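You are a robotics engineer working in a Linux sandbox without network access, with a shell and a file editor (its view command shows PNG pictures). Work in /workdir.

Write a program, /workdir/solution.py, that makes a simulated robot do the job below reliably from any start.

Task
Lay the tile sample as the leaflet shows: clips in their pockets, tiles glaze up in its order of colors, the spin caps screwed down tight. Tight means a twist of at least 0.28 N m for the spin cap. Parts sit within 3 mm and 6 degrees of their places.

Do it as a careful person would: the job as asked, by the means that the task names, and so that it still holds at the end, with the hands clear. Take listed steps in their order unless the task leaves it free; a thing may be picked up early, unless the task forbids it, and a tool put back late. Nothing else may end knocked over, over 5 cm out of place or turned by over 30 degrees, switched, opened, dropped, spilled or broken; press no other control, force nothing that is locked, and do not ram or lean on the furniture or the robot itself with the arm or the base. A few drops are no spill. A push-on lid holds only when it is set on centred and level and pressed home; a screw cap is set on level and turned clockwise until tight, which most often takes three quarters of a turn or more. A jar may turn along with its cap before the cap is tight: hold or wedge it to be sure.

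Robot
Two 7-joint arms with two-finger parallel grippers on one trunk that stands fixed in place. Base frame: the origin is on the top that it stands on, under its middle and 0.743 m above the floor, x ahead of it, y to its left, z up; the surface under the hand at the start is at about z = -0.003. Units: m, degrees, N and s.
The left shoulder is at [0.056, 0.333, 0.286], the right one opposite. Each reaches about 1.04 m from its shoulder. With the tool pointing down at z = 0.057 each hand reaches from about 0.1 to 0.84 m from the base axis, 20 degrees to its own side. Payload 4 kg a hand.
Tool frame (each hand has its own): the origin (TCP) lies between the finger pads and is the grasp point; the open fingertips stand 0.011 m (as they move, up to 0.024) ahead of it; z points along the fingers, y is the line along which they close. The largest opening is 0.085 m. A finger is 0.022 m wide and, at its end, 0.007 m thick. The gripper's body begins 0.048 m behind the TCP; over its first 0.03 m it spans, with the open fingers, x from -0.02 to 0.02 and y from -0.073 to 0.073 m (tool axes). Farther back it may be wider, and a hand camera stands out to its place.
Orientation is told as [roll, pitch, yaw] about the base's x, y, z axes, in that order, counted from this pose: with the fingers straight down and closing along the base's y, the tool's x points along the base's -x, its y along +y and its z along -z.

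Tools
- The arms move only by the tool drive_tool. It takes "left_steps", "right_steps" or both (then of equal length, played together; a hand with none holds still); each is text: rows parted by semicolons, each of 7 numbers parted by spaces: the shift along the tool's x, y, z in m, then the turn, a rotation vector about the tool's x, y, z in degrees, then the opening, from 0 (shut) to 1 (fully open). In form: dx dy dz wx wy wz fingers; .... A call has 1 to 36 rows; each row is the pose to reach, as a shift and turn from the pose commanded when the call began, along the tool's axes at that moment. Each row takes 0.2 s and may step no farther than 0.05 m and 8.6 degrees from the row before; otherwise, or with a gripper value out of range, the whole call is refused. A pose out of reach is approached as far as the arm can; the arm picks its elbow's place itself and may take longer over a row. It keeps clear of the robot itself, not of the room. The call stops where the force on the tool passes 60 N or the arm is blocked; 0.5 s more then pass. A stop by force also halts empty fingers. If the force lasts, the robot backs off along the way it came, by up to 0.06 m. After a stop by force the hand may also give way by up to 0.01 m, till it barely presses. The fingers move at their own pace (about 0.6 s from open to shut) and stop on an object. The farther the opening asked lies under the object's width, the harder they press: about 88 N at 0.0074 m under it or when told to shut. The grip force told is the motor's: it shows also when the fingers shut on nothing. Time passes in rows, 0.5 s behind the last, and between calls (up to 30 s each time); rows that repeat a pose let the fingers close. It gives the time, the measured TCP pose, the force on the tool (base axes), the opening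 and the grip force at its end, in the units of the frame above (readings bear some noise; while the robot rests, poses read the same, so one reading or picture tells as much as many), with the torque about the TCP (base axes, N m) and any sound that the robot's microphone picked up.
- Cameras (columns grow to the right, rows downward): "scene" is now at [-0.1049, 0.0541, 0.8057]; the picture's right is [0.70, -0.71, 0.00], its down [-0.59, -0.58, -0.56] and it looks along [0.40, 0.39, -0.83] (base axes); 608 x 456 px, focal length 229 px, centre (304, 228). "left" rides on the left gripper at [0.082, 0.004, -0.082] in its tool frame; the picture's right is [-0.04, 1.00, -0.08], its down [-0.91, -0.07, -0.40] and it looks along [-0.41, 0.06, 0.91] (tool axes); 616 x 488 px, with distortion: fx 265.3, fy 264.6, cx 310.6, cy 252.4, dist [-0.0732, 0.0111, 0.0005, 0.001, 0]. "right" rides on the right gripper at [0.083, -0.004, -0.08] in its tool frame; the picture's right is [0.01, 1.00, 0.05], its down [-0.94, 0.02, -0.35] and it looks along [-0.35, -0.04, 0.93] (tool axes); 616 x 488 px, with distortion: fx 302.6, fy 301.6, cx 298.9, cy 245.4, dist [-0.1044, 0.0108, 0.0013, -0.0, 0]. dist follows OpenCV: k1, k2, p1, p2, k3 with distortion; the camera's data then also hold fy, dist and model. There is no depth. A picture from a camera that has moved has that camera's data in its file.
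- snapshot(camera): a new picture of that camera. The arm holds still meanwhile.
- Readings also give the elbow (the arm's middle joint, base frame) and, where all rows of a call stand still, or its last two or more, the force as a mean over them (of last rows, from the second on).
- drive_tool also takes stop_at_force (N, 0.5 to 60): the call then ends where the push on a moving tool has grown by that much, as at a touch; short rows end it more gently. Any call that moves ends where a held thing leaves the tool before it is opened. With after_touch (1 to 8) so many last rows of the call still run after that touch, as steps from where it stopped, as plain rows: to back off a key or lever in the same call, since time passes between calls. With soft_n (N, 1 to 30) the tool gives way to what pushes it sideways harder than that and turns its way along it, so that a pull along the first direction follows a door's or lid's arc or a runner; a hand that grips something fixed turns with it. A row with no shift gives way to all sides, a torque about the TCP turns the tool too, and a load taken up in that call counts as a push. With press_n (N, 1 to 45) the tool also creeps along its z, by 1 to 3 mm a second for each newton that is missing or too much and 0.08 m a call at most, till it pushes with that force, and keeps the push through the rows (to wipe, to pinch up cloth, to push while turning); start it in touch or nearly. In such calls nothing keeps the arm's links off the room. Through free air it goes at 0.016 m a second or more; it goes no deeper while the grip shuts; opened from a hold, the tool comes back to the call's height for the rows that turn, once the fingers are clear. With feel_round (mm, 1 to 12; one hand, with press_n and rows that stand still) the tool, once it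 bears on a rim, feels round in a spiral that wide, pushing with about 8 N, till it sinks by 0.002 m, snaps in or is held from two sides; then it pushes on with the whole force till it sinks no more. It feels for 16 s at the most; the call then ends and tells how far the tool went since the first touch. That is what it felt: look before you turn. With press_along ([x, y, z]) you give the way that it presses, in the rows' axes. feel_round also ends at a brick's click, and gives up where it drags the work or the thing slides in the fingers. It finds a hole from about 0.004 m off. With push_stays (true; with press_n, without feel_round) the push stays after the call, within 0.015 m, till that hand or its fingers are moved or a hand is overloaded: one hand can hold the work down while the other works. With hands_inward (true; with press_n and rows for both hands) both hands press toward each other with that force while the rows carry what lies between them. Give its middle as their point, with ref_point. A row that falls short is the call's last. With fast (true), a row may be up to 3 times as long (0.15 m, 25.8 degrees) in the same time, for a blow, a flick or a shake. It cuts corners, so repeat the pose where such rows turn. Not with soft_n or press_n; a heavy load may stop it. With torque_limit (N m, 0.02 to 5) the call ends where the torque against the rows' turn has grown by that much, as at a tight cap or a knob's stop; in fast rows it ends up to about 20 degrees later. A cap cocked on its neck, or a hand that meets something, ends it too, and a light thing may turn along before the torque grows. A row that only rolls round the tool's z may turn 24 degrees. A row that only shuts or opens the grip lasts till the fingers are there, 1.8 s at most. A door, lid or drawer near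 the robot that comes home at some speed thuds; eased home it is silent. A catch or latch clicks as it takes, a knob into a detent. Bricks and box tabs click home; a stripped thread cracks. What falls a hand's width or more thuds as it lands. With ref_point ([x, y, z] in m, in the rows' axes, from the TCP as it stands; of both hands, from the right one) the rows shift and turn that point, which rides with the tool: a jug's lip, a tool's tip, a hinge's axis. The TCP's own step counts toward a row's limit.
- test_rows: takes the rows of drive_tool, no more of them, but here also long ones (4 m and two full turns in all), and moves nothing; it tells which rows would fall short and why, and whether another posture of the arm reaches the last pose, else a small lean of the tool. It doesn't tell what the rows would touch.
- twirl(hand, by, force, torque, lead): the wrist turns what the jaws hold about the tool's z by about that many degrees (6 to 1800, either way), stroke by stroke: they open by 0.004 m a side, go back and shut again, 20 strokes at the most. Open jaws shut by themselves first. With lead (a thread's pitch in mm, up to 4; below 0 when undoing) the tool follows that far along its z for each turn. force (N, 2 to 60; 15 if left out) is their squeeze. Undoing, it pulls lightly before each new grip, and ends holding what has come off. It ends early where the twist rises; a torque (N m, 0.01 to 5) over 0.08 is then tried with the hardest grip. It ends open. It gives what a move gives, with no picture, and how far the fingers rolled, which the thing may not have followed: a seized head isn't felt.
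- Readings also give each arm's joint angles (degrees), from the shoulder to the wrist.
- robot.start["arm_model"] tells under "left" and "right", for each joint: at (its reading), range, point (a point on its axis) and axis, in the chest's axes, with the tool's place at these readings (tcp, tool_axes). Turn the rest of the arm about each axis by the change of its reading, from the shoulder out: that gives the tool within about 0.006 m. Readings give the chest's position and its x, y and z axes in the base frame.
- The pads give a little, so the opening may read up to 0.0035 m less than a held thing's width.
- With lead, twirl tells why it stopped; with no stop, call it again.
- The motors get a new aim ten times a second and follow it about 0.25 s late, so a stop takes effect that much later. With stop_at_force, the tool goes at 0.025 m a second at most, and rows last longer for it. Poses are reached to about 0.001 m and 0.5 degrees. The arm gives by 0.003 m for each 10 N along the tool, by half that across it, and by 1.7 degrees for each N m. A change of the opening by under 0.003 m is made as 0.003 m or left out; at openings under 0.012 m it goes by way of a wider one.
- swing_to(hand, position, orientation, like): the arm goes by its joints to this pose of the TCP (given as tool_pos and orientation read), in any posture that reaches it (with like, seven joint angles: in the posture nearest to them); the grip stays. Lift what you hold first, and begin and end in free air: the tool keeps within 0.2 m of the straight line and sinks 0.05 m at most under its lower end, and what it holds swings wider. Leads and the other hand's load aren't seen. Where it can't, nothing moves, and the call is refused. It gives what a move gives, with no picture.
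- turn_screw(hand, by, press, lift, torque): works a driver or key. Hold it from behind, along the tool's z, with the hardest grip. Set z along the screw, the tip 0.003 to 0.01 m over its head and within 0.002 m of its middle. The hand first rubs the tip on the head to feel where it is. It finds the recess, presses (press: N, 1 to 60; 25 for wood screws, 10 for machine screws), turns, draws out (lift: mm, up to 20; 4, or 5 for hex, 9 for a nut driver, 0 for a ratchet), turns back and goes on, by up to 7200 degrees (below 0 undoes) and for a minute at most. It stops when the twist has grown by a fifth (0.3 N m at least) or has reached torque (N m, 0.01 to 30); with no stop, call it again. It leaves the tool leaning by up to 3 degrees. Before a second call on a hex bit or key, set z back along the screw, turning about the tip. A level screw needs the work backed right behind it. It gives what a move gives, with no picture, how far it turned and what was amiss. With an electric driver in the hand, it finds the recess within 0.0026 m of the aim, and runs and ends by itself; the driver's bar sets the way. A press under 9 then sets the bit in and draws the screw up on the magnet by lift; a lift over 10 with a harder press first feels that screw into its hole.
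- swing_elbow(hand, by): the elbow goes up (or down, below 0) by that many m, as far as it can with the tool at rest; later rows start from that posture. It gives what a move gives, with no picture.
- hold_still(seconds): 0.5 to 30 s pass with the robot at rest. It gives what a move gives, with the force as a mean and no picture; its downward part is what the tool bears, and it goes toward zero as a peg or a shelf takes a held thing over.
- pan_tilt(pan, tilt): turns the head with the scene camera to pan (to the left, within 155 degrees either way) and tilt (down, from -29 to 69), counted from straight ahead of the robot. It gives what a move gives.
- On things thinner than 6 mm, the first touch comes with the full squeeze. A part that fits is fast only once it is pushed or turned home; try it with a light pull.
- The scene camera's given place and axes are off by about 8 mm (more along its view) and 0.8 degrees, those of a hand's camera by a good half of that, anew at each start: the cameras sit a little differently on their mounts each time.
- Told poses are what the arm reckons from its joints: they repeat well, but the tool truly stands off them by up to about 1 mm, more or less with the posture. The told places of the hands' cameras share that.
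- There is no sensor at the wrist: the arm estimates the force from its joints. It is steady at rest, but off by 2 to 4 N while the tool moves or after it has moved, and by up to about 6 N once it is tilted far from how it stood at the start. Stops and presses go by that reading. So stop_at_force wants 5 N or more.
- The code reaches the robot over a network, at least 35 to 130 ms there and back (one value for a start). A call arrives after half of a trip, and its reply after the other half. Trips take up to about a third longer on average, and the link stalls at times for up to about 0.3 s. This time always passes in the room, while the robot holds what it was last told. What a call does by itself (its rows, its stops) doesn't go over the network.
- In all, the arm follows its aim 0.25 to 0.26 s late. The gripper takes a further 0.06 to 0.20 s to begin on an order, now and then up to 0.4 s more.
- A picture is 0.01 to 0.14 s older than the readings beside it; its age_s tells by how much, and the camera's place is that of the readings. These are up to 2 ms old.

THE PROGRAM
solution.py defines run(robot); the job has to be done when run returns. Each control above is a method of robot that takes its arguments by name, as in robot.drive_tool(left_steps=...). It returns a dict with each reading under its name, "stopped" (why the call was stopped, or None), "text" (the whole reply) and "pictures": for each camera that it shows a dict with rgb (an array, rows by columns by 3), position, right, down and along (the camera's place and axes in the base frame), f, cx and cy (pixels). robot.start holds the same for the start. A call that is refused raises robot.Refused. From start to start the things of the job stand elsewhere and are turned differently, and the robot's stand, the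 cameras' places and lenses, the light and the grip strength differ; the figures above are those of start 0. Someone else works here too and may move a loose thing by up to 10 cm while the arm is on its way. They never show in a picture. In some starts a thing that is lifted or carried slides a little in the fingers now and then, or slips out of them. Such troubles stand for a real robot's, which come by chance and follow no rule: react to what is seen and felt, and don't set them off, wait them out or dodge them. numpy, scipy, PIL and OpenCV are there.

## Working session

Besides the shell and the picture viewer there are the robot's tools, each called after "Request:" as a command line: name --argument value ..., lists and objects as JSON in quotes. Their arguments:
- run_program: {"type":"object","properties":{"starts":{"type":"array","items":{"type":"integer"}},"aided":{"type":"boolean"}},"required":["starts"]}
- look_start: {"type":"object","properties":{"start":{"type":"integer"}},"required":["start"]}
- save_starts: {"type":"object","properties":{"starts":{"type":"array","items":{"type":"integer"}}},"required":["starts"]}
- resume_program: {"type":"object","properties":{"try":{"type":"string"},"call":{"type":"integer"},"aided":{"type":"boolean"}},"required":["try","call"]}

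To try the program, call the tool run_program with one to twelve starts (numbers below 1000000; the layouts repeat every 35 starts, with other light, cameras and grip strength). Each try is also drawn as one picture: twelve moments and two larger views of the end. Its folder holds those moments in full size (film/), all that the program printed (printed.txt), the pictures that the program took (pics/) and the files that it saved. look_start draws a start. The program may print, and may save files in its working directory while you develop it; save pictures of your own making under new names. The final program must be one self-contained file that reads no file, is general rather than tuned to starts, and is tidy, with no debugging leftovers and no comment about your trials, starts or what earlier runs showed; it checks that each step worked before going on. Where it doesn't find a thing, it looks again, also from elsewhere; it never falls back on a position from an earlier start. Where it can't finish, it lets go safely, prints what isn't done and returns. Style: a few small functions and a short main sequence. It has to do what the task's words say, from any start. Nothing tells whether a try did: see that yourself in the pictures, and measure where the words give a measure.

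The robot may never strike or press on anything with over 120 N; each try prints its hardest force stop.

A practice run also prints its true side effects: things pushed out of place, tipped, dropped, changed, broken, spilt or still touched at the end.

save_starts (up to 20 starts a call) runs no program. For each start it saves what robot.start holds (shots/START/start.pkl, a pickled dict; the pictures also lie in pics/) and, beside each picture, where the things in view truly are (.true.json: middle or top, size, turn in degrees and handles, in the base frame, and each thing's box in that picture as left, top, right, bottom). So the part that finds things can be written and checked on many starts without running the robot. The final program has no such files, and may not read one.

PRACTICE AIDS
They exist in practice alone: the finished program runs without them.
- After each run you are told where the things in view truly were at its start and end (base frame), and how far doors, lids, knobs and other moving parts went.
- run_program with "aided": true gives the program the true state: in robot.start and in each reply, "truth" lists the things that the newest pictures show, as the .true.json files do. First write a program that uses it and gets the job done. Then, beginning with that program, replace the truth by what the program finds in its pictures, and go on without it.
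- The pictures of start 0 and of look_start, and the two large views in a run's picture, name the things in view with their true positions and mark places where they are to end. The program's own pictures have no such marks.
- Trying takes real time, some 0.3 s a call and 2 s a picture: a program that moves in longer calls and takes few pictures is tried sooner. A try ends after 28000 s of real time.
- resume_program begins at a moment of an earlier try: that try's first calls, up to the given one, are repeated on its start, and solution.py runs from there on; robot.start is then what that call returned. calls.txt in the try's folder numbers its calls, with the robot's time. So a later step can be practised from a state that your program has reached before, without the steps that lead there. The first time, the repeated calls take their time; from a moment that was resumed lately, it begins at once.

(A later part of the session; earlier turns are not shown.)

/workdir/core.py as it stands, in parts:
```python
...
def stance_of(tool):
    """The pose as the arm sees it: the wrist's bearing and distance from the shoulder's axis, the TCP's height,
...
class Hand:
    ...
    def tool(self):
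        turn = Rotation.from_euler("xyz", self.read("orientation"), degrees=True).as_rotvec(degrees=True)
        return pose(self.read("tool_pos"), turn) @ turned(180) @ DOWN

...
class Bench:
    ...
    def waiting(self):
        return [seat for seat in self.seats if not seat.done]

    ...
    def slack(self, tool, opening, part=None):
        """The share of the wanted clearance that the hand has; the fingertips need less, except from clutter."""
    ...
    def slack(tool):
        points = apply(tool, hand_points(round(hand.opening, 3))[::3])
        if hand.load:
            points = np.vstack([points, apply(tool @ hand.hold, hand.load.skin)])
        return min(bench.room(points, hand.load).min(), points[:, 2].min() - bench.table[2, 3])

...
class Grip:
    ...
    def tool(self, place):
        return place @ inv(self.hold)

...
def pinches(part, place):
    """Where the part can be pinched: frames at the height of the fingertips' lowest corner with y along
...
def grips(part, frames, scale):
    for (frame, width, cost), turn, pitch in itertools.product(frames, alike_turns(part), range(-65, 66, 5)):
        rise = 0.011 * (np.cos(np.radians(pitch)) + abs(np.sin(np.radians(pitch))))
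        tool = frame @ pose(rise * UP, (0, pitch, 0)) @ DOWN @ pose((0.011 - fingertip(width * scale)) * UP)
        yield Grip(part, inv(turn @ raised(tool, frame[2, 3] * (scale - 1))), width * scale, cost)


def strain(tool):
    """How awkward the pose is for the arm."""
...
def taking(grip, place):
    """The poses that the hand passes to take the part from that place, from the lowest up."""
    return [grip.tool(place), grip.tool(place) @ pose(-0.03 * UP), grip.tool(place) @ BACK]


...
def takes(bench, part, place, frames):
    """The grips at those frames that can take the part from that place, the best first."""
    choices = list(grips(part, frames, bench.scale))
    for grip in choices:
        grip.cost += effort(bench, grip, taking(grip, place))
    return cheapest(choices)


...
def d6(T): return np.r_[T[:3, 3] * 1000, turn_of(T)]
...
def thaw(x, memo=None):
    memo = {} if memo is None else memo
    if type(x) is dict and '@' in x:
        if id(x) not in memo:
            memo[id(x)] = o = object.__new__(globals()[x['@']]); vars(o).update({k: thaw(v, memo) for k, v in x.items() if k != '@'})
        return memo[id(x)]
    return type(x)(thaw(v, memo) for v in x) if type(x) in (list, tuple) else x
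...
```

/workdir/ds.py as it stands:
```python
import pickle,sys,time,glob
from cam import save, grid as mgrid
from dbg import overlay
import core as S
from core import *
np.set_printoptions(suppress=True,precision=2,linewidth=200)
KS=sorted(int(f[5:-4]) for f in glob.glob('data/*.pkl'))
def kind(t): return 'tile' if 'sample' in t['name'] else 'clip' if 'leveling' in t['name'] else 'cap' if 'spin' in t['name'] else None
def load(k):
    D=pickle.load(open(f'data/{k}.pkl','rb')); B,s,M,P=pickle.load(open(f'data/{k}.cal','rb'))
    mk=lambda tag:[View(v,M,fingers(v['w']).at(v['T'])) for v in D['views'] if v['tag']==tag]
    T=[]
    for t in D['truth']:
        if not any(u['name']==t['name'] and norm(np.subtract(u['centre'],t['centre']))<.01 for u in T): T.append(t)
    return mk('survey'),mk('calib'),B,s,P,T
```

```bash
cd /workdir && cat src/i_skills.py
```

```text
# ---------------------------------------------------------------- handling the parts

def confirm(views, bench, part):
    """Measure a loose part from close by, and make sure that it is still there."""
    old = part.place #D
    on_table = tilt_of(part.place) < 0.5 and abs(part.place[2, 3] - bench.table[2, 3]) < 0.001
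    seen = bench.measure(views, part, ON_LEVEL if on_table else ANY_WAY / 2)
    log('  seen', seen.name, round(seen.score, 2), d6(inv(old) @ seen.place)) #D
    if seen.score < (0.6 if part.kind == "tile" else 0.45):
        raise Trouble(f"the {part.name} is not where it was")
    part.place = seen.place


def close_in(hand, goal, part):
    """Move gently to a pose next to the part."""
    if hand.feel(goal, 0.004, 8):
        raise Trouble(f"the hand met something beside the {part.name}")
    hand.settle(goal)


def approach(hand, bench, grip):
    """Bring the fingers close to the part, measuring it on the way, and give the pose that takes it."""
    part, hand.opening = grip.part, grip.opening
    travel(hand, bench, grip.tool(part.place) @ BACK)
    confirm([hand.look()], bench, part)
    close_in(hand, grip.tool(part.place) @ pose(-0.035 * UP), part)
    confirm([hand.look()], bench, part)
    return grip.tool(part.place)


def drag(hand, bench, plan):
    tile = plan.grip.part
    hand.feel(raised(approach(hand, bench, plan.grip), -0.004), 0.002)
    hand.press(8)
    for place in (corner(tile, plan.goal), plan.goal):
        hand.press(8, (place - tile.place)[:3, 3])
        tile.place = place
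    lift_off(hand, bench)


def pick(hand, bench, grip):
    part, goal = grip.part, approach(hand, bench, grip)
    hand.settle(goal @ pose(-0.033 * UP))
    close_in(hand, goal, part)
    hand.grip(grip.width - 0.01)
    log('  gripped', hand.read('width'), round(grip.width, 4), d6(inv(goal) @ hand.tool), hand.read('force')) #D
    if abs(hand.read("width") - grip.width) > 0.002:
        raise Trouble(f"the {part.name} is not in the fingers")
    error = inv(hand.tool) @ goal
    hand.load, hand.hold = part, pose(error[:3, 3] * (1, 0, 1), turn_of(error) * (0, 1, 0)) @ grip.hold
    hand.drive([raised(goal, 0.005), goal @ BACK], 0.012)
    check_load(hand, bench, hand.look())


def check_load(hand, bench, view):
    """Make sure that the part is in the fingers, and see whether it has slid."""
    def slide_from(guess, reaches=(5, 3, 2)):
        place, share = fit([view], shape, hand.tool @ guess, np.array([0.004, 0.0003, 0.004, 0.3, 8, 0.3]), others, reaches)
        slide = inv(hand.tool) @ place
        return share, norm(apply(slide, shape.corners()) - shape.corners(), axis=1).max(), slide

    part, others = hand.load, bench.others(hand.load)
    shape = (HELD_TILE.scaled(bench.scale) if part.kind == "tile" else part.shape).at(hand.hold)
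    fits = [slide_from(pose(sag * UP, (0, angle, 0))) for sag in (0, 0.002, 0.004) for angle in (0, -3, 3, -6, 6)]
    log('  held? %.2f' % max(f[0] for f in fits), hand.read('width')) if max(f[0] for f in fits) < 0.5 else 0 #D
    fits = [found for found in fits + [slide_from(np.eye(4), (14, 8, 5, 3, 2))] if found[0] > (0.5 if found[1] > 0.0035 else 0.25)]
    if not fits:
        raise Trouble(f"the {part.name} has slipped")
    _, moved, slide = max(fits, key=lambda found: found[0] - 12 * min(found[1], 0.012))
    log('  held', round(_, 2), d6(slide), round(moved * 1e3, 1), hand.read('width'), 'SLID' if moved > 0.0035 else '') #D
    if moved > 0.0035:
        hand.hold = slide @ hand.hold
    part.place = hand.tool @ hand.hold


def board_shift(view, bench):
    """How the board appears moved in this view, as the arm's small errors change with its posture."""
    freedom = np.array([0.001, 0.001, 0.001, 0.2, 0.2, 0.2])
    board, share = fit([view], BOARD_LINES.scaled(bench.scale), bench.board, freedom, bench.others())
    log('  board', round(share, 2), d6(inv(bench.board) @ board)) if share < 0.85 else 0 #D
    if share < 0.6:
        raise Trouble("the board is not where it was")
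    return board @ inv(bench.board)


def take_aim(hand, bench, goal):
    """Look at the load and the board together, and give the goal as it appears from here."""
    view = hand.look()
    check_load(hand, bench, view)
    return board_shift(view, bench) @ goal


def inspect(hand, bench, seat, views=()):
    """Measure the seat's part, in the given views or from other sides, and give its pose in the seat's frame."""
    part, side = seat.part, np.copysign(80, stance_of(hand.aim)[3])
    for view in itertools.chain(views, tour(hand, bench, seat.place, [(0.1 * UP, facing, 0) for facing in (side, 0, -side)])):
        shift = board_shift(view, bench)
        seen = bench.measure([view], part, np.array(IN_SEAT[part.kind]), shift)
        log('  AFTER', seen.name, round(seen.score, 2), d6(inv(shift @ seat.place) @ seen.place)) #D
        if seen.score > 0.55:
            part.place = inv(shift) @ seen.place
            return inv(seat.place) @ part.place
    if part.kind != "cap" and not seat.done:
        seat.part = None
    raise Trouble(f"the {part.name} is not in its seat")


def set_down(hand, bench, plan):
    goal = plan.goal @ plan.grip.stoop
    travel(hand, bench, hand.bringing(raised(goal, 0.06)))
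    hand.feel(hand.bringing(raised(goal, 0.006)), 0.005, 8) or hand.feel(hand.bringing(raised(goal, -0.01)))
    release(hand, bench)
    plan.grip.part.place = plan.goal @ plan.grip.rest


def seat_clip(hand, bench, goal):
    """Touch the pocket's rim with the clip's foot, then press it in until it stands lower than that."""
    def height(place, **options):
        hand.drive([raised(hand.aim, 0.003), hand.bringing(raised(place, 0.007))])
        hand.settle(hand.bringing(raised(place, 0.0045)))
        z = hand.press(8, **options) #D
        log('  press', options, d6(inv(goal) @ hand.tool @ hand.hold), hand.read('force')) #D
        return z #D
        return hand.press(8, **options)

    hand.drive([hand.bringing(raised(goal, 0.01))], 0.012)
    aim = take_aim(hand, bench, goal)
    on_rim = height(aim @ pose((0.004, 0.004, 0)))
    if not any(on_rim - height(aim, **options) > 0.0013 for options in ({}, {"feel_round": 2}, {"feel_round": 4})):
        raise Trouble("the clip does not sink into its pocket")


def lay_tile(hand, bench, goal):
    """Lower the tile askew between the clips' blades, square it, and let it down."""
    way = max((-1, 1), key=lambda sign: bench.clips.distance(apply(raised(goal, 0.02) @ turned(6 * sign), hand.load.skin)).min())
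    hand.drive([hand.bringing(raised(goal, z) @ turned(way * yaw)) for z, yaw in ((0.06, 6), (0.016, 6), (0.014, 1.5))], 0.01)
    aim = take_aim(hand, bench, goal)
    hand.settle(hand.bringing(raised(aim, 0.013)))
    log('  square', d6(inv(aim) @ hand.tool @ hand.hold)) #D
    hand.feel(hand.bringing(raised(aim, -0.004)))
    log('  touch', d6(inv(aim) @ hand.tool @ hand.hold), hand.read('force')) #D


def stroke(hand, angle):
    """Turn the held cap clockwise, following its thread with a slight push. A full stroke ends where the cap jams."""
    start = raised(hand.aim @ hand.hold, -0.0007 * angle / STROKE)
    turns = np.linspace(0, angle, 2 + int(abs(angle) / 7.5))[1:]
    limit = {"torque_limit": 0.6} if angle == STROKE else {}
    hand.drive([hand.bringing(raised(start, -LEAD * a / 360) @ turned(-a)) for a in turns], **limit)
    log('   stopped', hand.reply['stopped'][:20]) if hand.reply['stopped'] else 0 #D


def start_cap(hand, bench, goal):
    """Lower the cap over the blade until it meets the thread."""
    def threaded(**options):
        if options:
            hand.press(8, **options)
        hand.feel(raised(hand.aim, goal[2, 3] + 0.005 - (hand.aim @ hand.hold)[2, 3]), 0.002)
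        log('  touch', options, d6(inv(aim) @ hand.tool @ hand.hold), hand.read('force')) #D
        return (hand.tool @ hand.hold - goal)[2, 3] < 0.026 * bench.scale

    hand.drive([hand.bringing(raised(goal, 0.043 * bench.scale))], 0.012)
    aim = take_aim(hand, bench, goal)
    hand.settle(hand.bringing(raised(aim, 0.038 * bench.scale)))
    if not (threaded() or threaded(feel_round=4)):
        raise Trouble("the cap does not go over the blade")


def check_clip(hand, bench, seat):
    return in_pocket(inspect(hand, bench, seat))


def bed_tile(hand, bench, seat, tries=10, tolerance=0.003):
    """Feel the height of the tile's ends; slide one that rides on a rail or is off its place home under the fingertips."""
    def touch_spot(end):
        spots = np.array([(end, -0.009, TILE_TOP), (end, 0.009, TILE_TOP)]) * bench.scale
        spot = spots[bench.clips.distance(apply(tile.place, spots) + 0.02 * UP).argmax()]
        return apply(tile.place, spot), apply(seat.place, spot) - apply(tile.place, spot)

    def lies_right(spot, home):
        right = probe(hand, bench, spot) < 0.0013 and norm(home) < tolerance
        if not right:
            step = unit(home) * min(norm(home), 0.006)
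            hand.press(10, step + 0.001 * unit(home))
            tile.place = pose(step) @ tile.place
            log('  RUBBED', home * 1e3, hand.read('force')) #D
        lift_off(hand, bench)
        return right

    tile = seat.part
    for _ in range(tries):
        offset = inspect(hand, bench, seat)
        tile.place = seat.place @ pose(offset[:3, 3] * (1, 1, 0), turn_of(offset) * UP)
        if all(lies_right(*end) for end in sorted(map(touch_spot, (-0.057, 0.057)), key=lambda end: -norm(end[1]))):
            return True
    return False


def turn_cap(hand, plan, gap, phase, steps, limit):
    """Grip the cap that stands so high over its goal, turn it step by step until the twist passes the limit, and let go.
    Gives the angle turned and the twist at the end, which is what the arm is relieved of as the fingers open."""
    plan.grip.part.place = raised(plan.goal, gap)
    hand.drive([hand.bringing(raised(plan.goal, gap) @ turned(run_up - phase)) for run_up in (4, 4, 0)], 0.01)
    free, angle = hand.twist, 0
    hand.grip(plan.grip.width - 0.01)
    trace = [hand.twist - free] #D
    for step in steps:
        stroke(hand, step)
        angle += step
        trace.append(hand.twist - free) #D
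        if hand.twist - free > limit:
            break
    at, f = d6(inv(plan.goal) @ hand.tool @ hand.hold), hand.read('force') #D
    strained = hand.twist
    hand.grip(plan.grip.opening)
    log('  turn', round(angle), round(gap * 1e3, 1), round(strained - hand.twist, 2), '|', *[round(100 * t) for t in trace], f, at) #D
    return angle, strained - hand.twist


def screw(hand, plan, gap):
    """Give the cap some strokes, in small steps near the tiles. Tells whether it has held tight in two in a row."""
    done, last, limit = 0, 0, TIGHT
    for _ in range(6 if gap > 0.006 else 18):
        steps = [STROKE] if gap > 0.003 else [3.75] * 12
        angle, twist = turn_cap(hand, plan, gap, done % 45, steps, limit)
        if min(last, twist) >= TIGHT:
            return True
        limit += 0.07 * (angle < sum(steps) and twist < TIGHT)
        done, last, gap = done + angle, twist, max(gap - LEAD * angle / 360, 0)
    return False


def reach_over(hand, bench, seat):
    """Bring the open hand over a cap that is on its clip, and give the plan for turning it."""
    plan = choose(hand, plans_at_seat(bench, seat, seat.part), "reach")
    hand.opening, hand.hold = plan.grip.opening, plan.grip.hold
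    travel(hand, bench, hand.bringing(raised(plan.goal, 0.06)))
    return plan


def tighten(hand, bench, seat):
    """Screw the cap down until it lies on the tiles and holds against the twist asked for.
    One that jams high on its thread is turned back first."""
    plan = reach_over(hand, bench, seat)
    above, tight = hand.aim, False
    for _ in range(10):
        gap = inspect(hand, bench, seat, [hand.look()])[2, 3]
        if tight and gap < 0.006:
            return True
        travel(hand, bench, above)
        if tight:
            turn_cap(hand, plan, gap, STROKE, [-STROKE], np.inf)
        tight = screw(hand, plan, gap)
        hand.drive([raised(hand.aim, 0.03), above], 0.012)
    raise Trouble("a cap does not get tight")


def check_tiles(hand, bench, seat):
    """Make sure that the cap on that seat has not pushed the tiles beside it apart, or slide them home."""
    reach_over(hand, bench, seat)
    view = hand.look()
    beds = [bed for bed in bench.seats if "tile" in bed.name and norm((bed.place - seat.place)[:2, 3]) < 0.07]
    offsets = [inspect(hand, bench, bed, [view]) for bed in beds]
    if any(norm((apply(offset, end) - end)[:2]) > 0.004 for offset in offsets for end in ((-0.057, 0, 0), (0.057, 0, 0))):
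        for bed in beds * 2:
            bed_tile(hand, bench, bed, 4)


def recheck(hand, bench):
    """Make sure that the caps have not dragged a tile off its bed, or slide it home and tighten them again.
    Gives the seats of the tiles that stay off it."""
    for _ in range(3):
        astray = [seat for seat in bench.seats if seat.part.kind == "tile" and not bed_tile(hand, bench, seat, 1, np.inf)]
        if not astray:
            break
        log('RECHECK FAILED') #D
        for seat in (seat for seat in bench.seats if seat.name == "cap"):
            tighten(hand, bench, seat)
    return astray


def fit_in(hand, bench, seat, goal):
    """Bring the held part into its seat and let go of it."""
    part = hand.load
    travel(hand, bench, hand.bringing(raised(goal, 0.06)))
    {"clip": seat_clip, "tile": lay_tile, "cap": start_cap}[part.kind](hand, bench, goal)
    seat.part, part.place, hand.load = part, seat.place, None
    if part.kind != "cap":
        return release(hand, bench)
    part.place = raised(seat.place, (hand.tool @ hand.hold - seat.place)[2, 3])
    stroke(hand, STROKE)
    release(hand, bench)
    check_tiles(hand, bench, seat)


def fetch(hand, bench, seat):
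    """Make the next move for an empty seat: bring its part nearer, or fit it in."""
    plan = choose(hand, plans(bench, seat), "fetch")
    bench.tried.append(plan.grip.tool(plan.grip.part.place))
    if plan.grip.width == 0:
        return drag(hand, bench, plan)
    pick(hand, bench, plan.grip)
    if plan.final:
        return fit_in(hand, bench, seat, plan.goal)
    set_down(hand, bench, plan)
    if plan.grip.turns_over:
        learn_parts(bench, list(overview(hand, bench)))


def finish(hand, bench, seat):
    """Check, bed or tighten the part in the seat. One that does not sit right counts as loose again."""
    seat.done = {"clip": check_clip, "tile": bed_tile, "cap": tighten}[seat.part.kind](hand, bench, seat)
    if seat.done:
        bench.tried = []
    else:
        seat.part = None


def let_go(hand, bench):
    """Put down whatever the hand still holds, on a free spot or else straight below, and lift the hand clear."""
    log('let go', hand.read('width'), hand.read('finger_force'), hand.read('force'), d6(hand.tool)[:3], hand.reply['clock']) #D
    if hand.load and hand.read("width") > max(hand.opening + 0.004, 0.0015):
        hand.look() #D
        grip = Grip(hand.load, hand.hold, hand.read("width"), 0)
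        with contextlib.suppress(Trouble):
            hand.drive([raised(hand.aim, max(bench.board[2, 3] + 0.06 - (hand.aim @ hand.hold)[2, 3], 0))], 0.01)
            return set_down(hand, bench, choose(hand, cheapest(plans_to_table(bench, grip)), "put down"))
        hand.feel(raised(hand.aim, bench.table[2, 3] - hand.aim[2, 3]), 0.004, 8)
    if hand.load or hand.aim[2, 3] < 0.15:
        release(hand, bench)


def work(hand, bench):
    """Fill the seats in their order."""
    for seat in bench.waiting:
        seat.part = next((part for part in bench.loose if better_slid(bench, part, seat)), seat.part)
        for _ in range(12):
            if not seat.done:
                checkpoint(hand, bench) #D
                (finish if seat.part else fetch)(hand, bench, seat)
        if not seat.done:
            raise Trouble(f"the {seat.name} does not get into its seat")
    checkpoint(hand, bench) #D
    for seat in recheck(hand, bench):
        seat.done = False


def attempt(robot, hand, bench, spread):
    """Look over the work place, from stops spread that wide, and do what is still to be done."""
    let_go(hand, bench)
    if bench.seats:
        learn_parts(bench, list(overview(hand, bench, spread)))
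    else:
        spot_board(robot, hand, bench)
        survey(hand, bench)
    work(hand, bench)


def run(robot):
    hand, bench = Hand(robot), Bench()
    get_ready(robot, hand)
    for spread in (1, 1, 1.3, 0.7) * 7:
        try:
            attempt(robot, hand, bench, spread)
            break
        except (Trouble, robot.Refused) as trouble:
            print(f"Looking again, as {trouble}.")
            if give_up(hand, trouble): break #D
    with contextlib.suppress(Trouble, robot.Refused):
        let_go(hand, bench)
        travel(hand, bench, lookout(bench.board[:3, 3] + 0.3 * UP, 0))
    undone = [seat.name for seat in bench.waiting] if bench.seats else ["all parts"]
    print("Not in place: " + ", ".join(undone) if undone else "The tile sample is laid and the caps are tight.")
```

```bash
cd /workdir && sleep 570; grep -h "DEAD\|LOOP\|Error" o1.txt o2.txt; wc -l o1.txt o2.txt
```

```text
2 1004 clipx [66.0, 82.0] r248 room43 DEAD 1s
11 121 clipy [137.0, 282.0] r91 room16 DEAD 4s
18 1005 clipx [290.0, 490.0] r280 room11 DEAD 2s
27 105 clipy [-25.0, 349.0] r87 room25 DEAD 3s
67 1002 clipy [69.0, 17.0] r313 room8 DEAD 2s
90 137 clipx [234.0, 404.0] r189 room26 DEAD 3s
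91 1001 clipy [484.0, 345.0] r425 room1 DEAD 3s
98 103 clipx [294.0, 225.0] r256 room12 DEAD 4s
  33 o1.txt
  40 o2.txt
  73 total
```

```bash
cd /workdir && sleep 570; grep -h "DEAD\|LOOP\|Error" o1.txt o2.txt; wc -l o1.txt o2.txt; cat mc.py
```

```text
2 1004 clipx [66.0, 82.0] r248 room43 DEAD 1s
11 121 clipy [137.0, 282.0] r91 room16 DEAD 4s
18 1005 clipx [290.0, 490.0] r280 room11 DEAD 2s
27 105 clipy [-25.0, 349.0] r87 room25 DEAD 3s
34 108 clipx [154.0, 173.0] r183 room88 DEAD 4s
42 114 clipx [186.0, 463.0] r183 room6 DEAD 1s
51 110 clipy [210.0, -42.0] r401 room37 clS16 clS15 clS15 clS15 clS15 clS15 clS15 LOOP 53s
67 1002 clipy [69.0, 17.0] r313 room8 DEAD 2s
90 137 clipx [234.0, 404.0] r189 room26 DEAD 3s
91 1001 clipy [484.0, 345.0] r425 room1 DEAD 3s
98 103 clipx [294.0, 225.0] r256 room12 DEAD 4s
  56 o1.txt
  59 o2.txt
 115 total
"drop a part in a random pose and see whether the planner finds its way to the seat"
from rp import *
def sequence(b,seat):
    out=[]
    for k in range(7):
        p=next(plans(b,seat),None)
        if p is None: return out+['DEAD']
        g=p.grip; out.append('%s%s%.0f'%(g.part.name[:2],'D' if g.width==0 else 'F' if p.final else 'T' if g.turns_over else 'S',p.cost))
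        if p.final: return out
        g.part.place=p.goal if g.width==0 else p.goal@g.rest
        if g.turns_over: g.part.name=seat.name
    return out+['LOOP']
if __name__=='__main__':
    runs=sorted(glob.glob('runs/053*')+glob.glob('runs/04[25]*'))
    for seed in range(int(sys.argv[1]),int(sys.argv[2])):
        rng=np.random.default_rng(seed); d=runs[rng.integers(len(runs))]; h,b=Run(d[5:]).cp(0)
        mode=['cap180','caplie','clipx','clipy','tileflip','tile','capup','clipup'][seed%8]
        count=9 if 'cap' in mode else 2 if 'clip' in mode else int(rng.integers(3,7))
        b.parts=[b.parts[i] for i in rng.permutation(10)]
        for s in b.seats[:count]:
            s.part=next(p for p in b.loose if p.name==s.name); s.part.place=s.place; s.done=True
        seat=b.seats[count]; part=next(p for p in b.loose if p.name==seat.name); home=part.place[:3,3].copy()
        tilt=pose(turn={'cap180':(180,0,0),'caplie':(LYING,0,0),'clipx':(LYING,0,0),'clipy':(0,102,0)}.get(mode,(0,0,0)))
        tilt=raised(tilt,-apply(tilt,part.skin)[:,2].min())
        while True:
            xy=home+(seat.place[:3,3]-home)*rng.choice([0,rng.random()])*(1,1,0)+rng.normal(0,.04,3)*(1,1,0)
            part.place=pose(xy,rng.uniform(0,360)*UP)@tilt
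            if b.room(apply(part.place,part.skin)+.001*UP,part).min()>.0005 and part.solid.distance(b.others(part).corners()).min()>0: break
        if mode=='tileflip': part.name=FACE_DOWN
        pickle.dump(freeze(b),open(f'data/mc{seed}.pkl','wb')); at=d6(part.place)[:2].round().tolist(); room=b.room(apply(part.place,part.skin),part).min()
        t0=time.time(); print(seed,d[14:],mode,at,'r%.0f room%.0f'%(norm((xy-SHOULDER)[:2])*1e3,room*1e3),*sequence(b,seat),'%.0fs'%(time.time()-t0),flush=True)
```

```bash
cd /workdir && grep -n "def \|^class \|^[A-Z_]* =" src/[a-g]*.py | cut -c1-150
```

```text
src/a_geo.py:20:UP = np.array([0.0, 0.0, 1.0])
src/a_geo.py:23:class Trouble(Exception):
src/a_geo.py:29:def pose(position=(0, 0, 0), turn=(0, 0, 0)):
src/a_geo.py:37:def turned(yaw):
src/a_geo.py:41:def raised(place, height):
src/a_geo.py:45:def apply(place, points):
src/a_geo.py:49:def turn_of(place):
src/a_geo.py:53:def heading(vector):
src/a_geo.py:57:def tilt_of(place):
src/a_geo.py:61:def wrap(angle, period=360):
src/a_geo.py:65:def unit(vectors):
src/a_geo.py:69:def grid(frame, half_x, half_y, step):
src/a_geo.py:75:class Shape:
src/a_geo.py:79:    def __init__(self, solids=(), edges=()):
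src/a_geo.py:83:    def __add__(self, other):
src/a_geo.py:86:    def at(self, place):
src/a_geo.py:92:    def scaled(self, scale):
src/a_geo.py:96:    def without_lines(self):
src/a_geo.py:99:    def corners(self):
src/a_geo.py:102:    def distance(self, points):
src/a_geo.py:107:    def hides(self, eye, points, margin):
src/a_geo.py:117:def edge(start, end, face, other_face, spacing):
src/a_geo.py:123:def prism(outline, low, high, spacing=0.003):
src/a_geo.py:136:def box(half_x, half_y, low, high, middle=(0, 0), spacing=0.003):
src/a_geo.py:140:def cylinder(radius, low, high, sides=24, spacing=0.003):
src/a_geo.py:145:def rim(shape, facing=1):
src/a_geo.py:152:def running(shape, axis):
src/b_models.py:5:TIGHT = 0.28 + 0.12  # N m, with a margin for the reading
src/b_models.py:7:POCKETS = [(PITCH, 0.04), (0, -0.04), (-PITCH, 0.04)]
src/b_models.py:8:SLOTS = [(k * PITCH, 0) for k in (1.5, 0.5, -0.5, -1.5)]
src/b_models.py:10:HOLLOWS = sum((box(0.0164, 0.0144, -0.01, 0, middle, 0.005) for middle in POCKETS), Shape())
src/b_models.py:11:BOARD_LINES = rim(FRAME) + rim(BED, -1) + rim(HOLLOWS, -1) + rim(HOLLOWS.at(pose(-POCKET_DEPTH * UP)))
src/b_models.py:12:BOARD = box(0.1222, 0.0918, -BOARD_HEIGHT, RAIL_TOP, spacing=1)
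src/b_models.py:13:TILE = box(0.0746, 0.0246, 0, 0.0097, spacing=0.005)
src/b_models.py:16:HELD_TILE = sum([running(rim(TILE), 1), SEAM] * 2, Shape(TILE.solids) + SIDES + SOLE)  # the camera sees its end face
src/b_models.py:17:SHAPES = {
src/b_models.py:22:HUES = {"clip": (53, 18), "cap": (0, 15)}
src/b_models.py:23:GLAZES = {"green": (128, 0.35, 1.0), "white": (0, 0, 1.8), "orange": (21, 0.74, 1.5), "blue": (221, 0.53, 1.2)}
src/b_models.py:26:MAST = (cylinder(0.05, -0.02, 0.055, 8, 1) + box(0.088, 0.026, 0.075, 0.11, (-0.012, 0), 1)
src/b_models.py:28:BASES = sum((cylinder(0.047, -0.02, 0.33, 8, 1).at(pose((0.06, y, 0))) for y in (0.33, -0.33)), MAST)
src/b_models.py:29:SHOULDER = np.array([0.06, 0.33, 0.286])
src/b_models.py:30:WRIST = np.array([0, 0, -0.3095])
src/b_models.py:31:DOWN = pose(turn=(180, 0, 0))
src/b_models.py:32:BACK = pose(-0.07 * UP)
src/b_models.py:35:def fingertip(width):
src/b_models.py:40:def fingers(width, spacing=1):
src/b_models.py:50:def hand_points(width):
src/c_view.py:3:class View:
src/c_view.py:6:    def __init__(self, picture, mount=np.eye(4), cover=Shape()):
src/c_view.py:17:    def rgb(self):
src/c_view.py:21:    def covered(self):
src/c_view.py:32:    def eye(self):
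src/c_view.py:35:    def project(self, points):
src/c_view.py:43:    def rays(self, pixels):
src/c_view.py:47:    def holds(self, pixels, border=4):
src/c_view.py:50:    def sample(self, pixels, image=None):
src/c_view.py:55:    def colours(self, points, image=None):
src/c_view.py:63:def outline(view, shape, place, others):
src/c_view.py:78:def match_edges(view, shape, place, others, reach):
src/c_view.py:99:def misfit(view, matches, place):
src/c_view.py:104:def fit(views, shape, place, freedom, others=Shape(), reaches=(8, 5, 3, 2)):
src/c_view.py:107:    def moved(step):
src/c_view.py:110:    def errors(step):
src/c_view.py:120:def share_fitted(errors, matches):
src/c_view.py:125:def robust_solve(errors, step, tolerance):
src/d_board.py:3:def middle_value(stack, share=0.5):
src/d_board.py:9:def unlikeness(colour, samples=GLAZES.values()):
src/d_board.py:16:def find_board(views):
src/d_board.py:34:def calibrate(views, board, scale, mount, height_doubt):
src/d_board.py:39:    def unpack(step):
src/d_board.py:45:    def errors(step):
src/d_board.py:58:def find_sheet(views, board, table):
src/d_board.py:61:    def plane(distance, yaw, lean):
src/d_board.py:65:    def discord(numbers, step):
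src/d_board.py:78:def read_leaflet(views, sheet):
src/e_parts.py:4:ON_LEVEL = np.array([0.003, 0.003, 0.0001, 0.01, 0.01, 8])
src/e_parts.py:5:ANY_WAY = np.array([0.003, 0.003, 0.003, 5, 5, 5])
src/e_parts.py:6:IN_SEAT = {"clip": ANY_WAY / 1.5, "tile": (0.002, 0.002, 0.0005, 0.5, 0.5, 3), "cap": (0.001, 0.001, 0.003, 1, 1, 0)}
src/e_parts.py:9:class Part:
src/e_parts.py:12:    def __init__(self, kind, place, scale):
src/e_parts.py:18:    def solid(self):
src/e_parts.py:22:def solids(parts, start=Shape()):
src/e_parts.py:26:def consensus(values):
src/e_parts.py:31:def coloured(view, kind, neutral):
src/e_parts.py:36:def measure(views, part, freedom, others, neutral, reaches=(5, 3, 2, 2)):
src/e_parts.py:54:def tile_guesses(views, level, scale):
src/e_parts.py:73:def pieces(lump):
src/e_parts.py:81:def lumps(views, masks, level, known):
src/e_parts.py:91:def best_overlap(views, masks, shape, middle, tilt):
src/e_parts.py:102:def candidates(views, kind, level, scale, neutral, known):
src/e_parts.py:104:    def tried(place, freedom, doubt):
src/e_parts.py:109:    def upright(points):
src/e_parts.py:113:    def on_table(places):
src/e_parts.py:136:def find_parts(views, wanted, level, scale, neutral, fixed):
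src/e_parts.py:154:def relief(view, neighbours):
src/e_parts.py:160:    def detail(source, depth):
src/f_hand.py:3:def stance_of(tool):
src/f_hand.py:12:def tool_at(stance):
src/f_hand.py:18:def straight(start, end, step=0.03, turn=8):
src/f_hand.py:25:def sweep(start, end, bulge=0, arch=0):
src/f_hand.py:35:def lookout(point, facing, pitch=0, most_lean=10):
src/f_hand.py:44:class Hand:
src/f_hand.py:47:    def __init__(self, robot):
src/f_hand.py:52:    def read(self, name):
src/f_hand.py:56:    def tool(self):
src/f_hand.py:61:    def twist(self):
src/f_hand.py:64:    def rows(self, path):
src/f_hand.py:73:    def reaches(self, path):
src/f_hand.py:81:    def drive(self, poses, step=0.045, turn=8, **options):
src/f_hand.py:97:    def settle(self, goal, within=0.0004):
src/f_hand.py:107:    def feel(self, goal, step=0.001, force=6):
src/f_hand.py:116:    def press(self, force, shift=0 * UP, **options):
src/f_hand.py:127:    def bringing(self, place):
src/f_hand.py:131:    def grip(self, opening):
src/f_hand.py:135:    def look(self):
src/f_hand.py:141:    def look_from(self, shift):
src/f_hand.py:146:    def raise_elbow(self):
src/f_hand.py:149:    def swing(self, side, position, bearing):
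src/g_bench.py:3:class Seat:
src/g_bench.py:6:    def __init__(self, name, place):
src/g_bench.py:10:class Bench:
src/g_bench.py:13:    def __init__(self):
src/g_bench.py:19:    def table(self):
src/g_bench.py:23:    def laid(self):
src/g_bench.py:27:    def loose(self):
src/g_bench.py:31:    def clips(self):
src/g_bench.py:35:    def waiting(self):
src/g_bench.py:38:    def others(self, part=None):
src/g_bench.py:41:    def measure(self, views, part, freedom, shift=np.eye(4)):
src/g_bench.py:49:    def room(self, points, part):
src/g_bench.py:56:    def slack(self, tool, opening, part=None):
src/g_bench.py:65:def route(hand, bench, goal, share=1):
src/g_bench.py:67:    def slack(tool):
src/g_bench.py:85:def travel(hand, bench, goal):
src/g_bench.py:97:def tour(hand, bench, frame, stops):
src/g_bench.py:106:def lift_off(hand, bench):
src/g_bench.py:112:def release(hand, bench):
src/g_bench.py:118:def probe(hand, bench, point):
src/g_bench.py:120:    def hover(facing):
src/g_bench.py:139:SPOTS = [(0.1, 0), (0.1, 0.26), (-0.15, 0.26), (-0.12, 0), (-0.1, -0.24), (0.1, -0.26)]
src/g_bench.py:140:OVERVIEW = [((*spot, 0.33), -80, 0) for spot in SPOTS] + [((*spot, 0.33), 80, 0) for spot in SPOTS[::-1]]
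src/g_bench.py:141:CLOSE_UPS = [(height * UP, facing, pitch) for height, facing, pitch in (
src/g_bench.py:145:def get_ready(robot, hand):
src/g_bench.py:154:def unwind(hand, bench):
src/g_bench.py:160:def overview(hand, bench, spread=1):
src/g_bench.py:171:def spot_board(robot, hand, bench):
src/g_bench.py:185:def learn_board(hand, bench, views, height_doubt):
src/g_bench.py:192:def learn_seats(bench, colours):
src/g_bench.py:194:    def seat(name, spot, height):
src/g_bench.py:203:def learn_clutter(bench, clouds):
src/g_bench.py:213:def in_pocket(offset):
src/g_bench.py:217:def better_slid(bench, part, seat):
src/g_bench.py:224:def learn_parts(bench, views):
src/g_bench.py:239:def survey(hand, bench):
```

```bash
cd /workdir && cat src/b_models.py; sed -n 1,43p src/f_hand.py; sed -n 1,137p src/g_bench.py; cat rp.py
```

```text
# ---------------------------------------------------------------- the kit at its nominal size, and the robot

PITCH, RAIL_TOP, POCKET_DEPTH, BOARD_HEIGHT = 0.0537, 0.0036, 0.0022, 0.0147
TILE_TOP, BLADE_TOP, CAP_TOP, LEAD = 0.010, 0.0455, 0.026, 0.004
TIGHT = 0.28 + 0.12  # N m, with a margin for the reading
STROKE, LYING = 90, 108  # the turn of a cap with one grip, and the tilt of a fallen clip or cap
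POCKETS = [(PITCH, 0.04), (0, -0.04), (-PITCH, 0.04)]
SLOTS = [(k * PITCH, 0) for k in (1.5, 0.5, -0.5, -1.5)]
FRAME, BED = box(0.1222, 0.0918, -1, RAIL_TOP, spacing=0.008), box(0.1064, 0.076, -1, RAIL_TOP, spacing=0.008)
HOLLOWS = sum((box(0.0164, 0.0144, -0.01, 0, middle, 0.005) for middle in POCKETS), Shape())
BOARD_LINES = rim(FRAME) + rim(BED, -1) + rim(HOLLOWS, -1) + rim(HOLLOWS.at(pose(-POCKET_DEPTH * UP)))
BOARD = box(0.1222, 0.0918, -BOARD_HEIGHT, RAIL_TOP, spacing=1)
TILE = box(0.0746, 0.0246, 0, 0.0097, spacing=0.005)
SIDES, ENDS = (running(rim(TILE, 0), axis) for axis in (0, 1))
SEAM, SOLE = (running(rim(box(0.075, 0.0246, 0, z, spacing=0.005), 0), 1) for z in (0.0047, 0.0018))
HELD_TILE = sum([running(rim(TILE), 1), SEAM] * 2, Shape(TILE.solids) + SIDES + SOLE)  # the camera sees its end face
SHAPES = {
    "clip": box(0.014, 0.016, 0.0023, 0.0024) + box(0.0055, 0.00125, 0.0024, BLADE_TOP),
    "tile": Shape(box(0.075, 0.025, 0, 0.0097).solids) + SIDES + ENDS + ENDS + ENDS,
    "cap": cylinder(0.02, 0, 0.0024) + cylinder(0.0128, 0.006, CAP_TOP) + rim(cylinder(0.007, 0, CAP_TOP), 0),
}
HUES = {"clip": (53, 18), "cap": (0, 15)}
GLAZES = {"green": (128, 0.35, 1.0), "white": (0, 0, 1.8), "orange": (21, 0.74, 1.5), "blue": (221, 0.53, 1.2)}
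CLAY, FACE_DOWN = (39, 0.33, 1.73), "upturned tile"  # the colour of a tile's back, and the name of one that shows it

MAST = (cylinder(0.05, -0.02, 0.055, 8, 1) + box(0.088, 0.026, 0.075, 0.11, (-0.012, 0), 1)
        + box(0.03, 0.02, 0, 0.4, (-0.012, 0), 1))
BASES = sum((cylinder(0.047, -0.02, 0.33, 8, 1).at(pose((0.06, y, 0))) for y in (0.33, -0.33)), MAST)
SHOULDER = np.array([0.06, 0.33, 0.286])
WRIST = np.array([0, 0, -0.3095])
DOWN = pose(turn=(180, 0, 0))
BACK = pose(-0.07 * UP)


def fingertip(width):
    """How far the fingertips stand ahead of the TCP."""
    return np.interp(width, [0, 0.025, 0.05, 0.07, 0.085], [0.024, 0.0238, 0.0208, 0.0162, 0.011])


def fingers(width, spacing=1):
    tip = fingertip(width)
    shape = box(0.025, 0.07, -0.1, -0.056, spacing=spacing)
    for side in (-1, 1):
        shape += box(0.011, 0.004, tip - 0.038, tip, (0, side * (width / 2 + 0.0036)), spacing)
        shape += box(0.02, 0.016, -0.06, tip - 0.025, (0, side * (width / 2 + 0.017)), spacing)
    return shape


@functools.cache
def hand_points(width):
    """Points over the hand's surface in the tool frame, with its wrist and camera."""
    tip = fingertip(width)
    shape = cylinder(0.047, -0.34, -0.08, 14, 0.015) + box(0.022, 0.066 + width / 10, -0.11, -0.046, spacing=0.01)
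    shape += box(0.022, 0.022, -0.115, -0.07, (0.087, 0), 0.01) + box(0.018, 0.048, -0.18, -0.135, (0.058, 0), 0.01)
    for side in (-1, 1):
        shape += box(0.011, 0.0038, tip - 0.038, tip, (0, side * (width / 2 + 0.0038)), 0.0035)
        shape += box(0.007, 0.002, tip - 0.038, tip - 0.009, (0, side * (width / 2 + 0.01)), 0.005)
        shape += box(0.021, 0.018, -0.05, tip - 0.036, (0, side * (width / 2 + 0.02)), 0.006)
    return np.vstack([shape.edges[:, 0], shape.corners()])


# ---------------------------------------------------------------- the hand

def stance_of(tool):
    """The pose as the arm sees it: the wrist's bearing and distance from the shoulder's axis, the TCP's height,
    where the camera faces (0 is outward) and the tool's lean. Moves that are straight in these suit the joints."""
    wrist = apply(tool, WRIST) - SHOULDER
    local = turned(-heading(wrist)) @ tool @ DOWN
    lean = unit(np.array([-local[1, 2], local[0, 2], 0])) * tilt_of(local)
    return np.array([heading(wrist), norm(wrist[:2]), tool[2, 3], heading((pose(turn=-lean) @ local)[:, 0]), *lean[:2]])


def tool_at(stance):
    bearing, distance, height, facing, *lean = stance
    tool = pose(SHOULDER, bearing * UP) @ pose((distance, 0, 0), (*lean, 0)) @ turned(facing) @ DOWN @ pose(-WRIST)
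    return raised(tool, height - tool[2, 3])


def straight(start, end, step=0.03, turn=8):
    change = inv(start) @ end
    shift, twist = change[:3, 3], turn_of(change)
    count = int(max(norm(shift) / step, norm(twist) / turn)) + 1
    return [start @ pose(shift * share, twist * share) for share in np.linspace(0, 1, count + 1)[1:]]


def sweep(start, end, bulge=0, arch=0):
    """Poses from start to end round the shoulder, bulging outward and arching upward on the way."""
    first, last = stance_of(start), stance_of(end)
    count = int((abs(last - first) / (2.5, 0.02, 0.02, 4.5, 4, 4)).max() + np.hypot(bulge, arch) / 0.015) + 1
    phases = np.linspace(0, np.pi, count + 1)[1:, None]
    stances = first + (last - first) * np.sin(phases / 2) ** 2 + np.array([0, bulge, arch, 0, 0, 0]) * np.sin(phases)
    stances[:, 1] = np.maximum(stances[:, 1], min(first[1], last[1], 0.265))
    return [tool_at(stance) for stance in stances]


def lookout(point, facing, pitch=0, most_lean=10):
    """A tool pose for a picture, as near to the point as the arm gets with a slight lean."""
    offset = point - SHOULDER
    rise = offset[2] - WRIST[2]
    distance = np.clip(norm(offset[:2]), 0.265, np.sqrt(0.62 ** 2 - rise ** 2))
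    lean = np.clip(np.degrees((distance - norm(offset[:2])) / -WRIST[2]), -20, most_lean)
    return tool_at([heading(offset), distance, point[2], facing, 0, lean]) @ pose(turn=(0, pitch, 0))


# ---------------------------------------------------------------- the work place and ways through it

class Seat:
    """Where a part of that name belongs, and the part once it is there."""

    def __init__(self, name, place):
        self.name, self.place, self.part, self.done = name, place, None, False


class Bench:
    """What is known of the work place: the board, the seats, the parts and what else stands around."""

    def __init__(self):
        self.board, self.scale, self.neutral, self.extent = np.eye(4), 1, None, None
        self.stand, self.clutter = Shape(), cKDTree(np.zeros((0, 3)))
        self.seats, self.parts, self.tried = [], [], []

    @property
    def table(self):
        return raised(self.board, -BOARD_HEIGHT * self.scale)

    @property
    def laid(self):
        return [seat.part for seat in self.seats if seat.part]

    @property
    def loose(self):
        return [part for part in self.parts if part not in self.laid]

    @property
    def clips(self):
        return solids([part for part in self.laid if part.kind == "clip"])

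    @property
    def waiting(self):
        return [seat for seat in self.seats if not seat.done]

    def others(self, part=None):
        return solids([other for other in self.parts if other is not part], self.stand)

    def measure(self, views, part, freedom, shift=np.eye(4)):
        """The part as the views show it near its known place. A tile is also tried farther along its length."""
        freedom, others = freedom * (1, 1, 1, 1, 1, part.kind != "cap"), self.others(part)
        offsets = np.linspace(-0.018, 0.018, 7) if part.kind == "tile" else np.zeros(1)
        guesses = [Part(part.kind, shift @ part.place @ pose((offset, 0, 0)), self.scale) for offset in offsets]
        scores = [measure(views, guess, freedom, others, self.neutral, (9, 5, 3, 2)).score for guess in guesses]
        return guesses[np.argmax(scores - 0.1 * (abs(offsets) > 0.001) - abs(offsets))]

    def room(self, points, part):
        """How far each point lies from everything but the part, up to 0.1. Clutter, never seen whole, counts as nearer."""
        shape = self.others(part) + BASES + BOARD.scaled(self.scale).at(self.board)
        low, high = points.min(0) - 0.1, points.max(0) + 0.1
        near = Shape(solid for solid in shape.solids if (solid[1].max(0) > low).all() and (solid[1].min(0) < high).all())
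        return np.minimum(near.distance(points), 0.6 * self.clutter.query(points, distance_upper_bound=0.1)[0]).clip(max=0.1)

    def slack(self, tool, opening, part=None):
        """The share of the wanted clearance that the hand has; the fingertips need less, except from clutter."""
        local = hand_points(round(opening, 3))
        points = apply(tool, local)
        room = np.minimum(self.room(points, part), points[:, 2] - self.table[2, 3] + 0.003)
        berth = self.clutter.query(points, distance_upper_bound=0.04)[0].min() - 0.004
        return min(1, berth / 0.036, (room / np.interp(local[:, 2], (-0.07, -0.02), (0.025, 0.005))).min())


def route(hand, bench, goal, share=1):
    """That share of the lowest way to the goal that keeps the hand and its load clear of things, if there is one."""
    def slack(tool):
        points = apply(tool, hand_points(round(hand.opening, 3))[::3])
        if hand.load:
            points = np.vstack([points, apply(tool @ hand.hold, hand.load.skin)])
        return min(bench.room(points, hand.load).min(), points[:, 2].min() - bench.table[2, 3])

    for margin in (0.022, 0.008):
        margin = min(margin, 0.8 * slack(hand.aim), 0.8 * max(slack(goal), 0.003)) - 0.001
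        for arch, bulge in itertools.product((0, 0.03, 0.06, 0.1, 0.16, 0.24, 0.32), (0, 0.07, -0.07, -0.15)):
            path = sweep(hand.aim, goal, bulge, arch)
            leg = path[:int(share * len(path)) + 1]
            if all(slack(tool) > margin for tool in path) and hand.reaches(leg):
                log('route', len(path), arch, bulge, round(margin, 3), share) if arch > 0.06 or share < 1 or margin < 0.006 else 0 #D
                return leg
    log('NO ROUTE', stance_of(goal) * (1, 1e3, 1e3, 1, 1, 1), getattr(hand, 'why', '')) #D
    return []


def travel(hand, bench, goal):
    """Go to the goal. Where no whole way will do, go half of one, or over the board, and try again from there."""
    hubs = [lookout(bench.board[:3, 3] + 0.15 * UP, facing) for facing in (stance_of(hand.aim)[3], 0, stance_of(goal)[3])]
    for stop, share in [(hand.aim, 1), (goal, 0.5)] + [(hub, 1) for hub in hubs]:
        if stop is not hand.aim:
            hand.drive(route(hand, bench, stop, share))
            hand.raise_elbow()
        if path := route(hand, bench, goal):
            return hand.drive(path)
    raise Trouble("there is no clear way for the hand")


def tour(hand, bench, frame, stops):
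    """Visit the stops that can be reached, each a point in the frame, a facing and a pitch, and look from each."""
    for point, facing, pitch in stops:
        hand.opening = 0.085 if bench.slack(hand.aim, 0.085) > 0.5 else hand.opening
        if path := route(hand, bench, lookout(apply(frame, point), facing, pitch)):
            hand.drive(path)
            yield hand.look()


def lift_off(hand, bench):
    """Draw the fingers away, upward or backward, where there is more room."""
    ways = [straight(hand.aim, end, 0.012) for end in (raised(hand.aim, 0.055), hand.aim @ BACK)]
    hand.drive(max(ways, key=lambda way: min(bench.slack(tool, hand.opening) for tool in way[1:])))


def release(hand, bench):
    hand.load = None
    hand.grip(max(hand.read("width") + 0.005, 0.013))
    lift_off(hand, bench)


def probe(hand, bench, point):
    """Press the shut fingers on the surface at the point. Gives how much higher than the point it is."""
    def hover(facing):
        tool = lookout(point, facing, most_lean=35)
        points = apply(tool, hand_points(0))
        tips = points[points[:, 2] < points[:, 2].min() + 0.002]
        return pose(point - (*tips[:, :2].mean(0), tips[:, 2].min() - 0.012)) @ tool

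    above = max(map(hover, sorted(range(-80, 81, 20), key=abs)), key=lambda tool: bench.slack(raised(tool, -0.006), 0))
    hand.opening = 0
    travel(hand, bench, raised(above, 0.05))
    hand.drive([above], 0.01)
    hand.feel(raised(above, -0.014))
    excess = hand.press(10) - above[2, 3] + 0.012 #D
    log('  probe', round(excess * 1e3, 1), stance_of(above)[3:]) #D
    return excess #D
    return hand.press(10) - above[2, 3] + 0.012


# ---------------------------------------------------------------- looking over the work place
from ds import *
import json,os
from PIL import Image
class Run:
    def __init__(s,d):
        s.d=sorted(glob.glob(f'/workdir/runs/{d}*'))[0]; s.cps=sorted(glob.glob(s.d+'/cp_*.pkl'),key=lambda f:float(f.split('cp_')[1][:-4]))
        s.calls=[l.split() for l in open(s.d+'/calls.txt') if l[0].isdigit()]
        ns=sorted(int(os.path.basename(f).split('_')[0]) for f in glob.glob(s.d+'/pics/*_left.png'))[1:]
        s.snaps=list(zip(ns,[float(c[1]) for c in s.calls if c[3]=='snapshot'][len(glob.glob(s.d+'/pics/*_scene.png'))-1:]))
        s.looks=None
        if os.path.exists(s.d+'/looks.txt'): s.looks=np.loadtxt(s.d+'/looks.txt',ndmin=2)
        if s.cps:
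            h,b=s.cp(0); n=[n for n,t in s.snaps if t<=h.reply['clock']+.5][-1]
            s.mount=h.mount; s.off=inv(h.tool)@View(s.pic(n)).told
        else: s.mount=np.eye(4)
    def cp(s,t):
        f=[f for f in s.cps if float(f.split('cp_')[1][:-4])<=t] or s.cps[:1]
        return thaw(pickle.load(open(f[-1],'rb')))
    def pic(s,n):
        p=json.load(open(f'{s.d}/pics/{n:03d}_left.json')); p['rgb']=np.array(Image.open(f'{s.d}/pics/{n:03d}_left.png').convert('RGB')); return p
    def view(s,n,w=.02):
        p=s.pic(n)
        if s.looks is not None:
            l=s.looks[[a for a,_ in s.snaps].index(n)]; T,w=l[2:18].reshape(4,4),l[1]
        else: T=View(p).told@inv(s.off)
        v=View(p,s.mount,fingers(w).at(T)); v.tool=T; v.hold=l[18:].reshape(4,4) if s.looks is not None else None; return v
    def between(s,a,b): return [n for n,t in s.snaps if a<=t<=b]
```

```bash
cd /workdir && grep -h "clip[xy]" o1.txt o2.txt; grep -h "DEAD\|LOOP\|Error" o1.txt o2.txt | grep -v clip
```

```text
2 1004 clipx [66.0, 82.0] r248 room43 DEAD 1s
3 1003 clipy [290.0, -189.0] r568 room100 clS7 clF0 11s
10 1002 clipx [167.0, -163.0] r505 room21 clS22 clS14 clF0 18s
11 121 clipy [137.0, 282.0] r91 room16 DEAD 4s
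18 1005 clipx [290.0, 490.0] r280 room11 DEAD 2s
19 134 clipy [301.0, -38.0] r440 room15 clS17 clS8 clF0 17s
26 1004 clipx [427.0, -177.0] r626 room50 clS10 clF0 11s
27 105 clipy [-25.0, 349.0] r87 room25 DEAD 3s
34 108 clipx [154.0, 173.0] r183 room88 DEAD 4s
35 114 clipy [236.0, 203.0] r217 room44 clS18 clS11 clF2 29s
42 114 clipx [186.0, 463.0] r183 room6 DEAD 1s
43 129 clipy [267.0, -146.0] r519 room61 clS19 clS10 clF0 15s
50 1002 clipx [324.0, -294.0] r678 room28 clS23 clS10 clF0 17s
51 110 clipy [210.0, -42.0] r401 room37 clS16 clS15 clS15 clS15 clS15 clS15 clS15 LOOP 53s
66 1006 clipx [140.0, -50.0] r388 room48 clS14 clF1 11s
67 1002 clipy [69.0, 17.0] r313 room8 DEAD 2s
74 124 clipx [206.0, -19.0] r378 room23 clS19 clS10 clF0 16s
75 137 clipy [373.0, 425.0] r327 room7 clS11 clF0 8s
82 1001 clipx [455.0, 234.0] r407 room15 clS22 clS21 clF1 24s
83 1001 clipy [303.0, 70.0] r356 room1 clS12 clF1 15s
90 137 clipx [234.0, 404.0] r189 room26 DEAD 3s
91 1001 clipy [484.0, 345.0] r425 room1 DEAD 3s
98 103 clipx [294.0, 225.0] r256 room12 DEAD 4s
99 1006 clipy [129.0, -55.0] r391 room24 clS16 clS7 clF1 20s
106 131 clipx [136.0, -106.0] r443 room65 clS18 clS10 clF0 19s
107 114 clipy [165.0, 452.0] r160 room14 clS9 clF2 9s
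114 121 clipx [250.0, 242.0] r210 room10 clS17 clF1 9s
115 137 clipy [232.0, 226.0] r201 room18 clS11 clF0 12s
122 1004 clipx [310.0, -186.0] r574 room83 clS10 clF0 9s
123 105 clipy [417.0, 293.0] r359 room13 clS27 clF1 9s
```

```bash
cd /workdir && cat > t70.py <<'E'
from rp import *
for seed in map(int,sys.argv[1:]):
    b=thaw(pickle.load(open(f'data/mc{seed}.pkl','rb')))
    seat=b.waiting[0]
    for part in b.loose:
        if part.name==seat.name:
            fr=pinches(part,part.place)
            ch=takes(b,part,part.place,fr)
            allg=list(grips(part,fr,b.scale))
            st=[max(strain(t) for t in taking(g,part.place))<np.inf for g in allg]
            sl=[min(b.slack(t,g.opening,part) for t in taking(g,part.place))>0.1 for g in allg]
            print(seed,d6(part.place),'takes',len(ch),'of',len(allg),'strain ok',sum(st),'slack ok',sum(sl),[(round(g.width,4),round(g.lean),round(g.cost)) for g in ch[:6]])
            print('    ',[(round(g.width*1e3),)+tuple(np.round(stance_of(g.tool(part.place))*(1,1e3,1,1,1,1))[[1,3,4,5]].astype(int).tolist()) for g,s in zip(allg,sl) if s][::6])
E
python t70.py 18 34 90 98 42 51 91 2 11
```

```text
Traceback (most recent call last):
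  File "/workdir/t70.py", line 1, in <module>
    from rp import *
  File "/workdir/rp.py", line 1, in <module>
    from ds import *
  File "/workdir/ds.py", line 7, in <module>
    KS=sorted(int(f[5:-4]) for f in glob.glob('data/*.pkl'))
  File "/workdir/ds.py", line 7, in <genexpr>
    KS=sorted(int(f[5:-4]) for f in glob.glob('data/*.pkl'))
              ~~~^^^^^^^^^
ValueError: invalid literal for int() with base 10: 'mc11'
```

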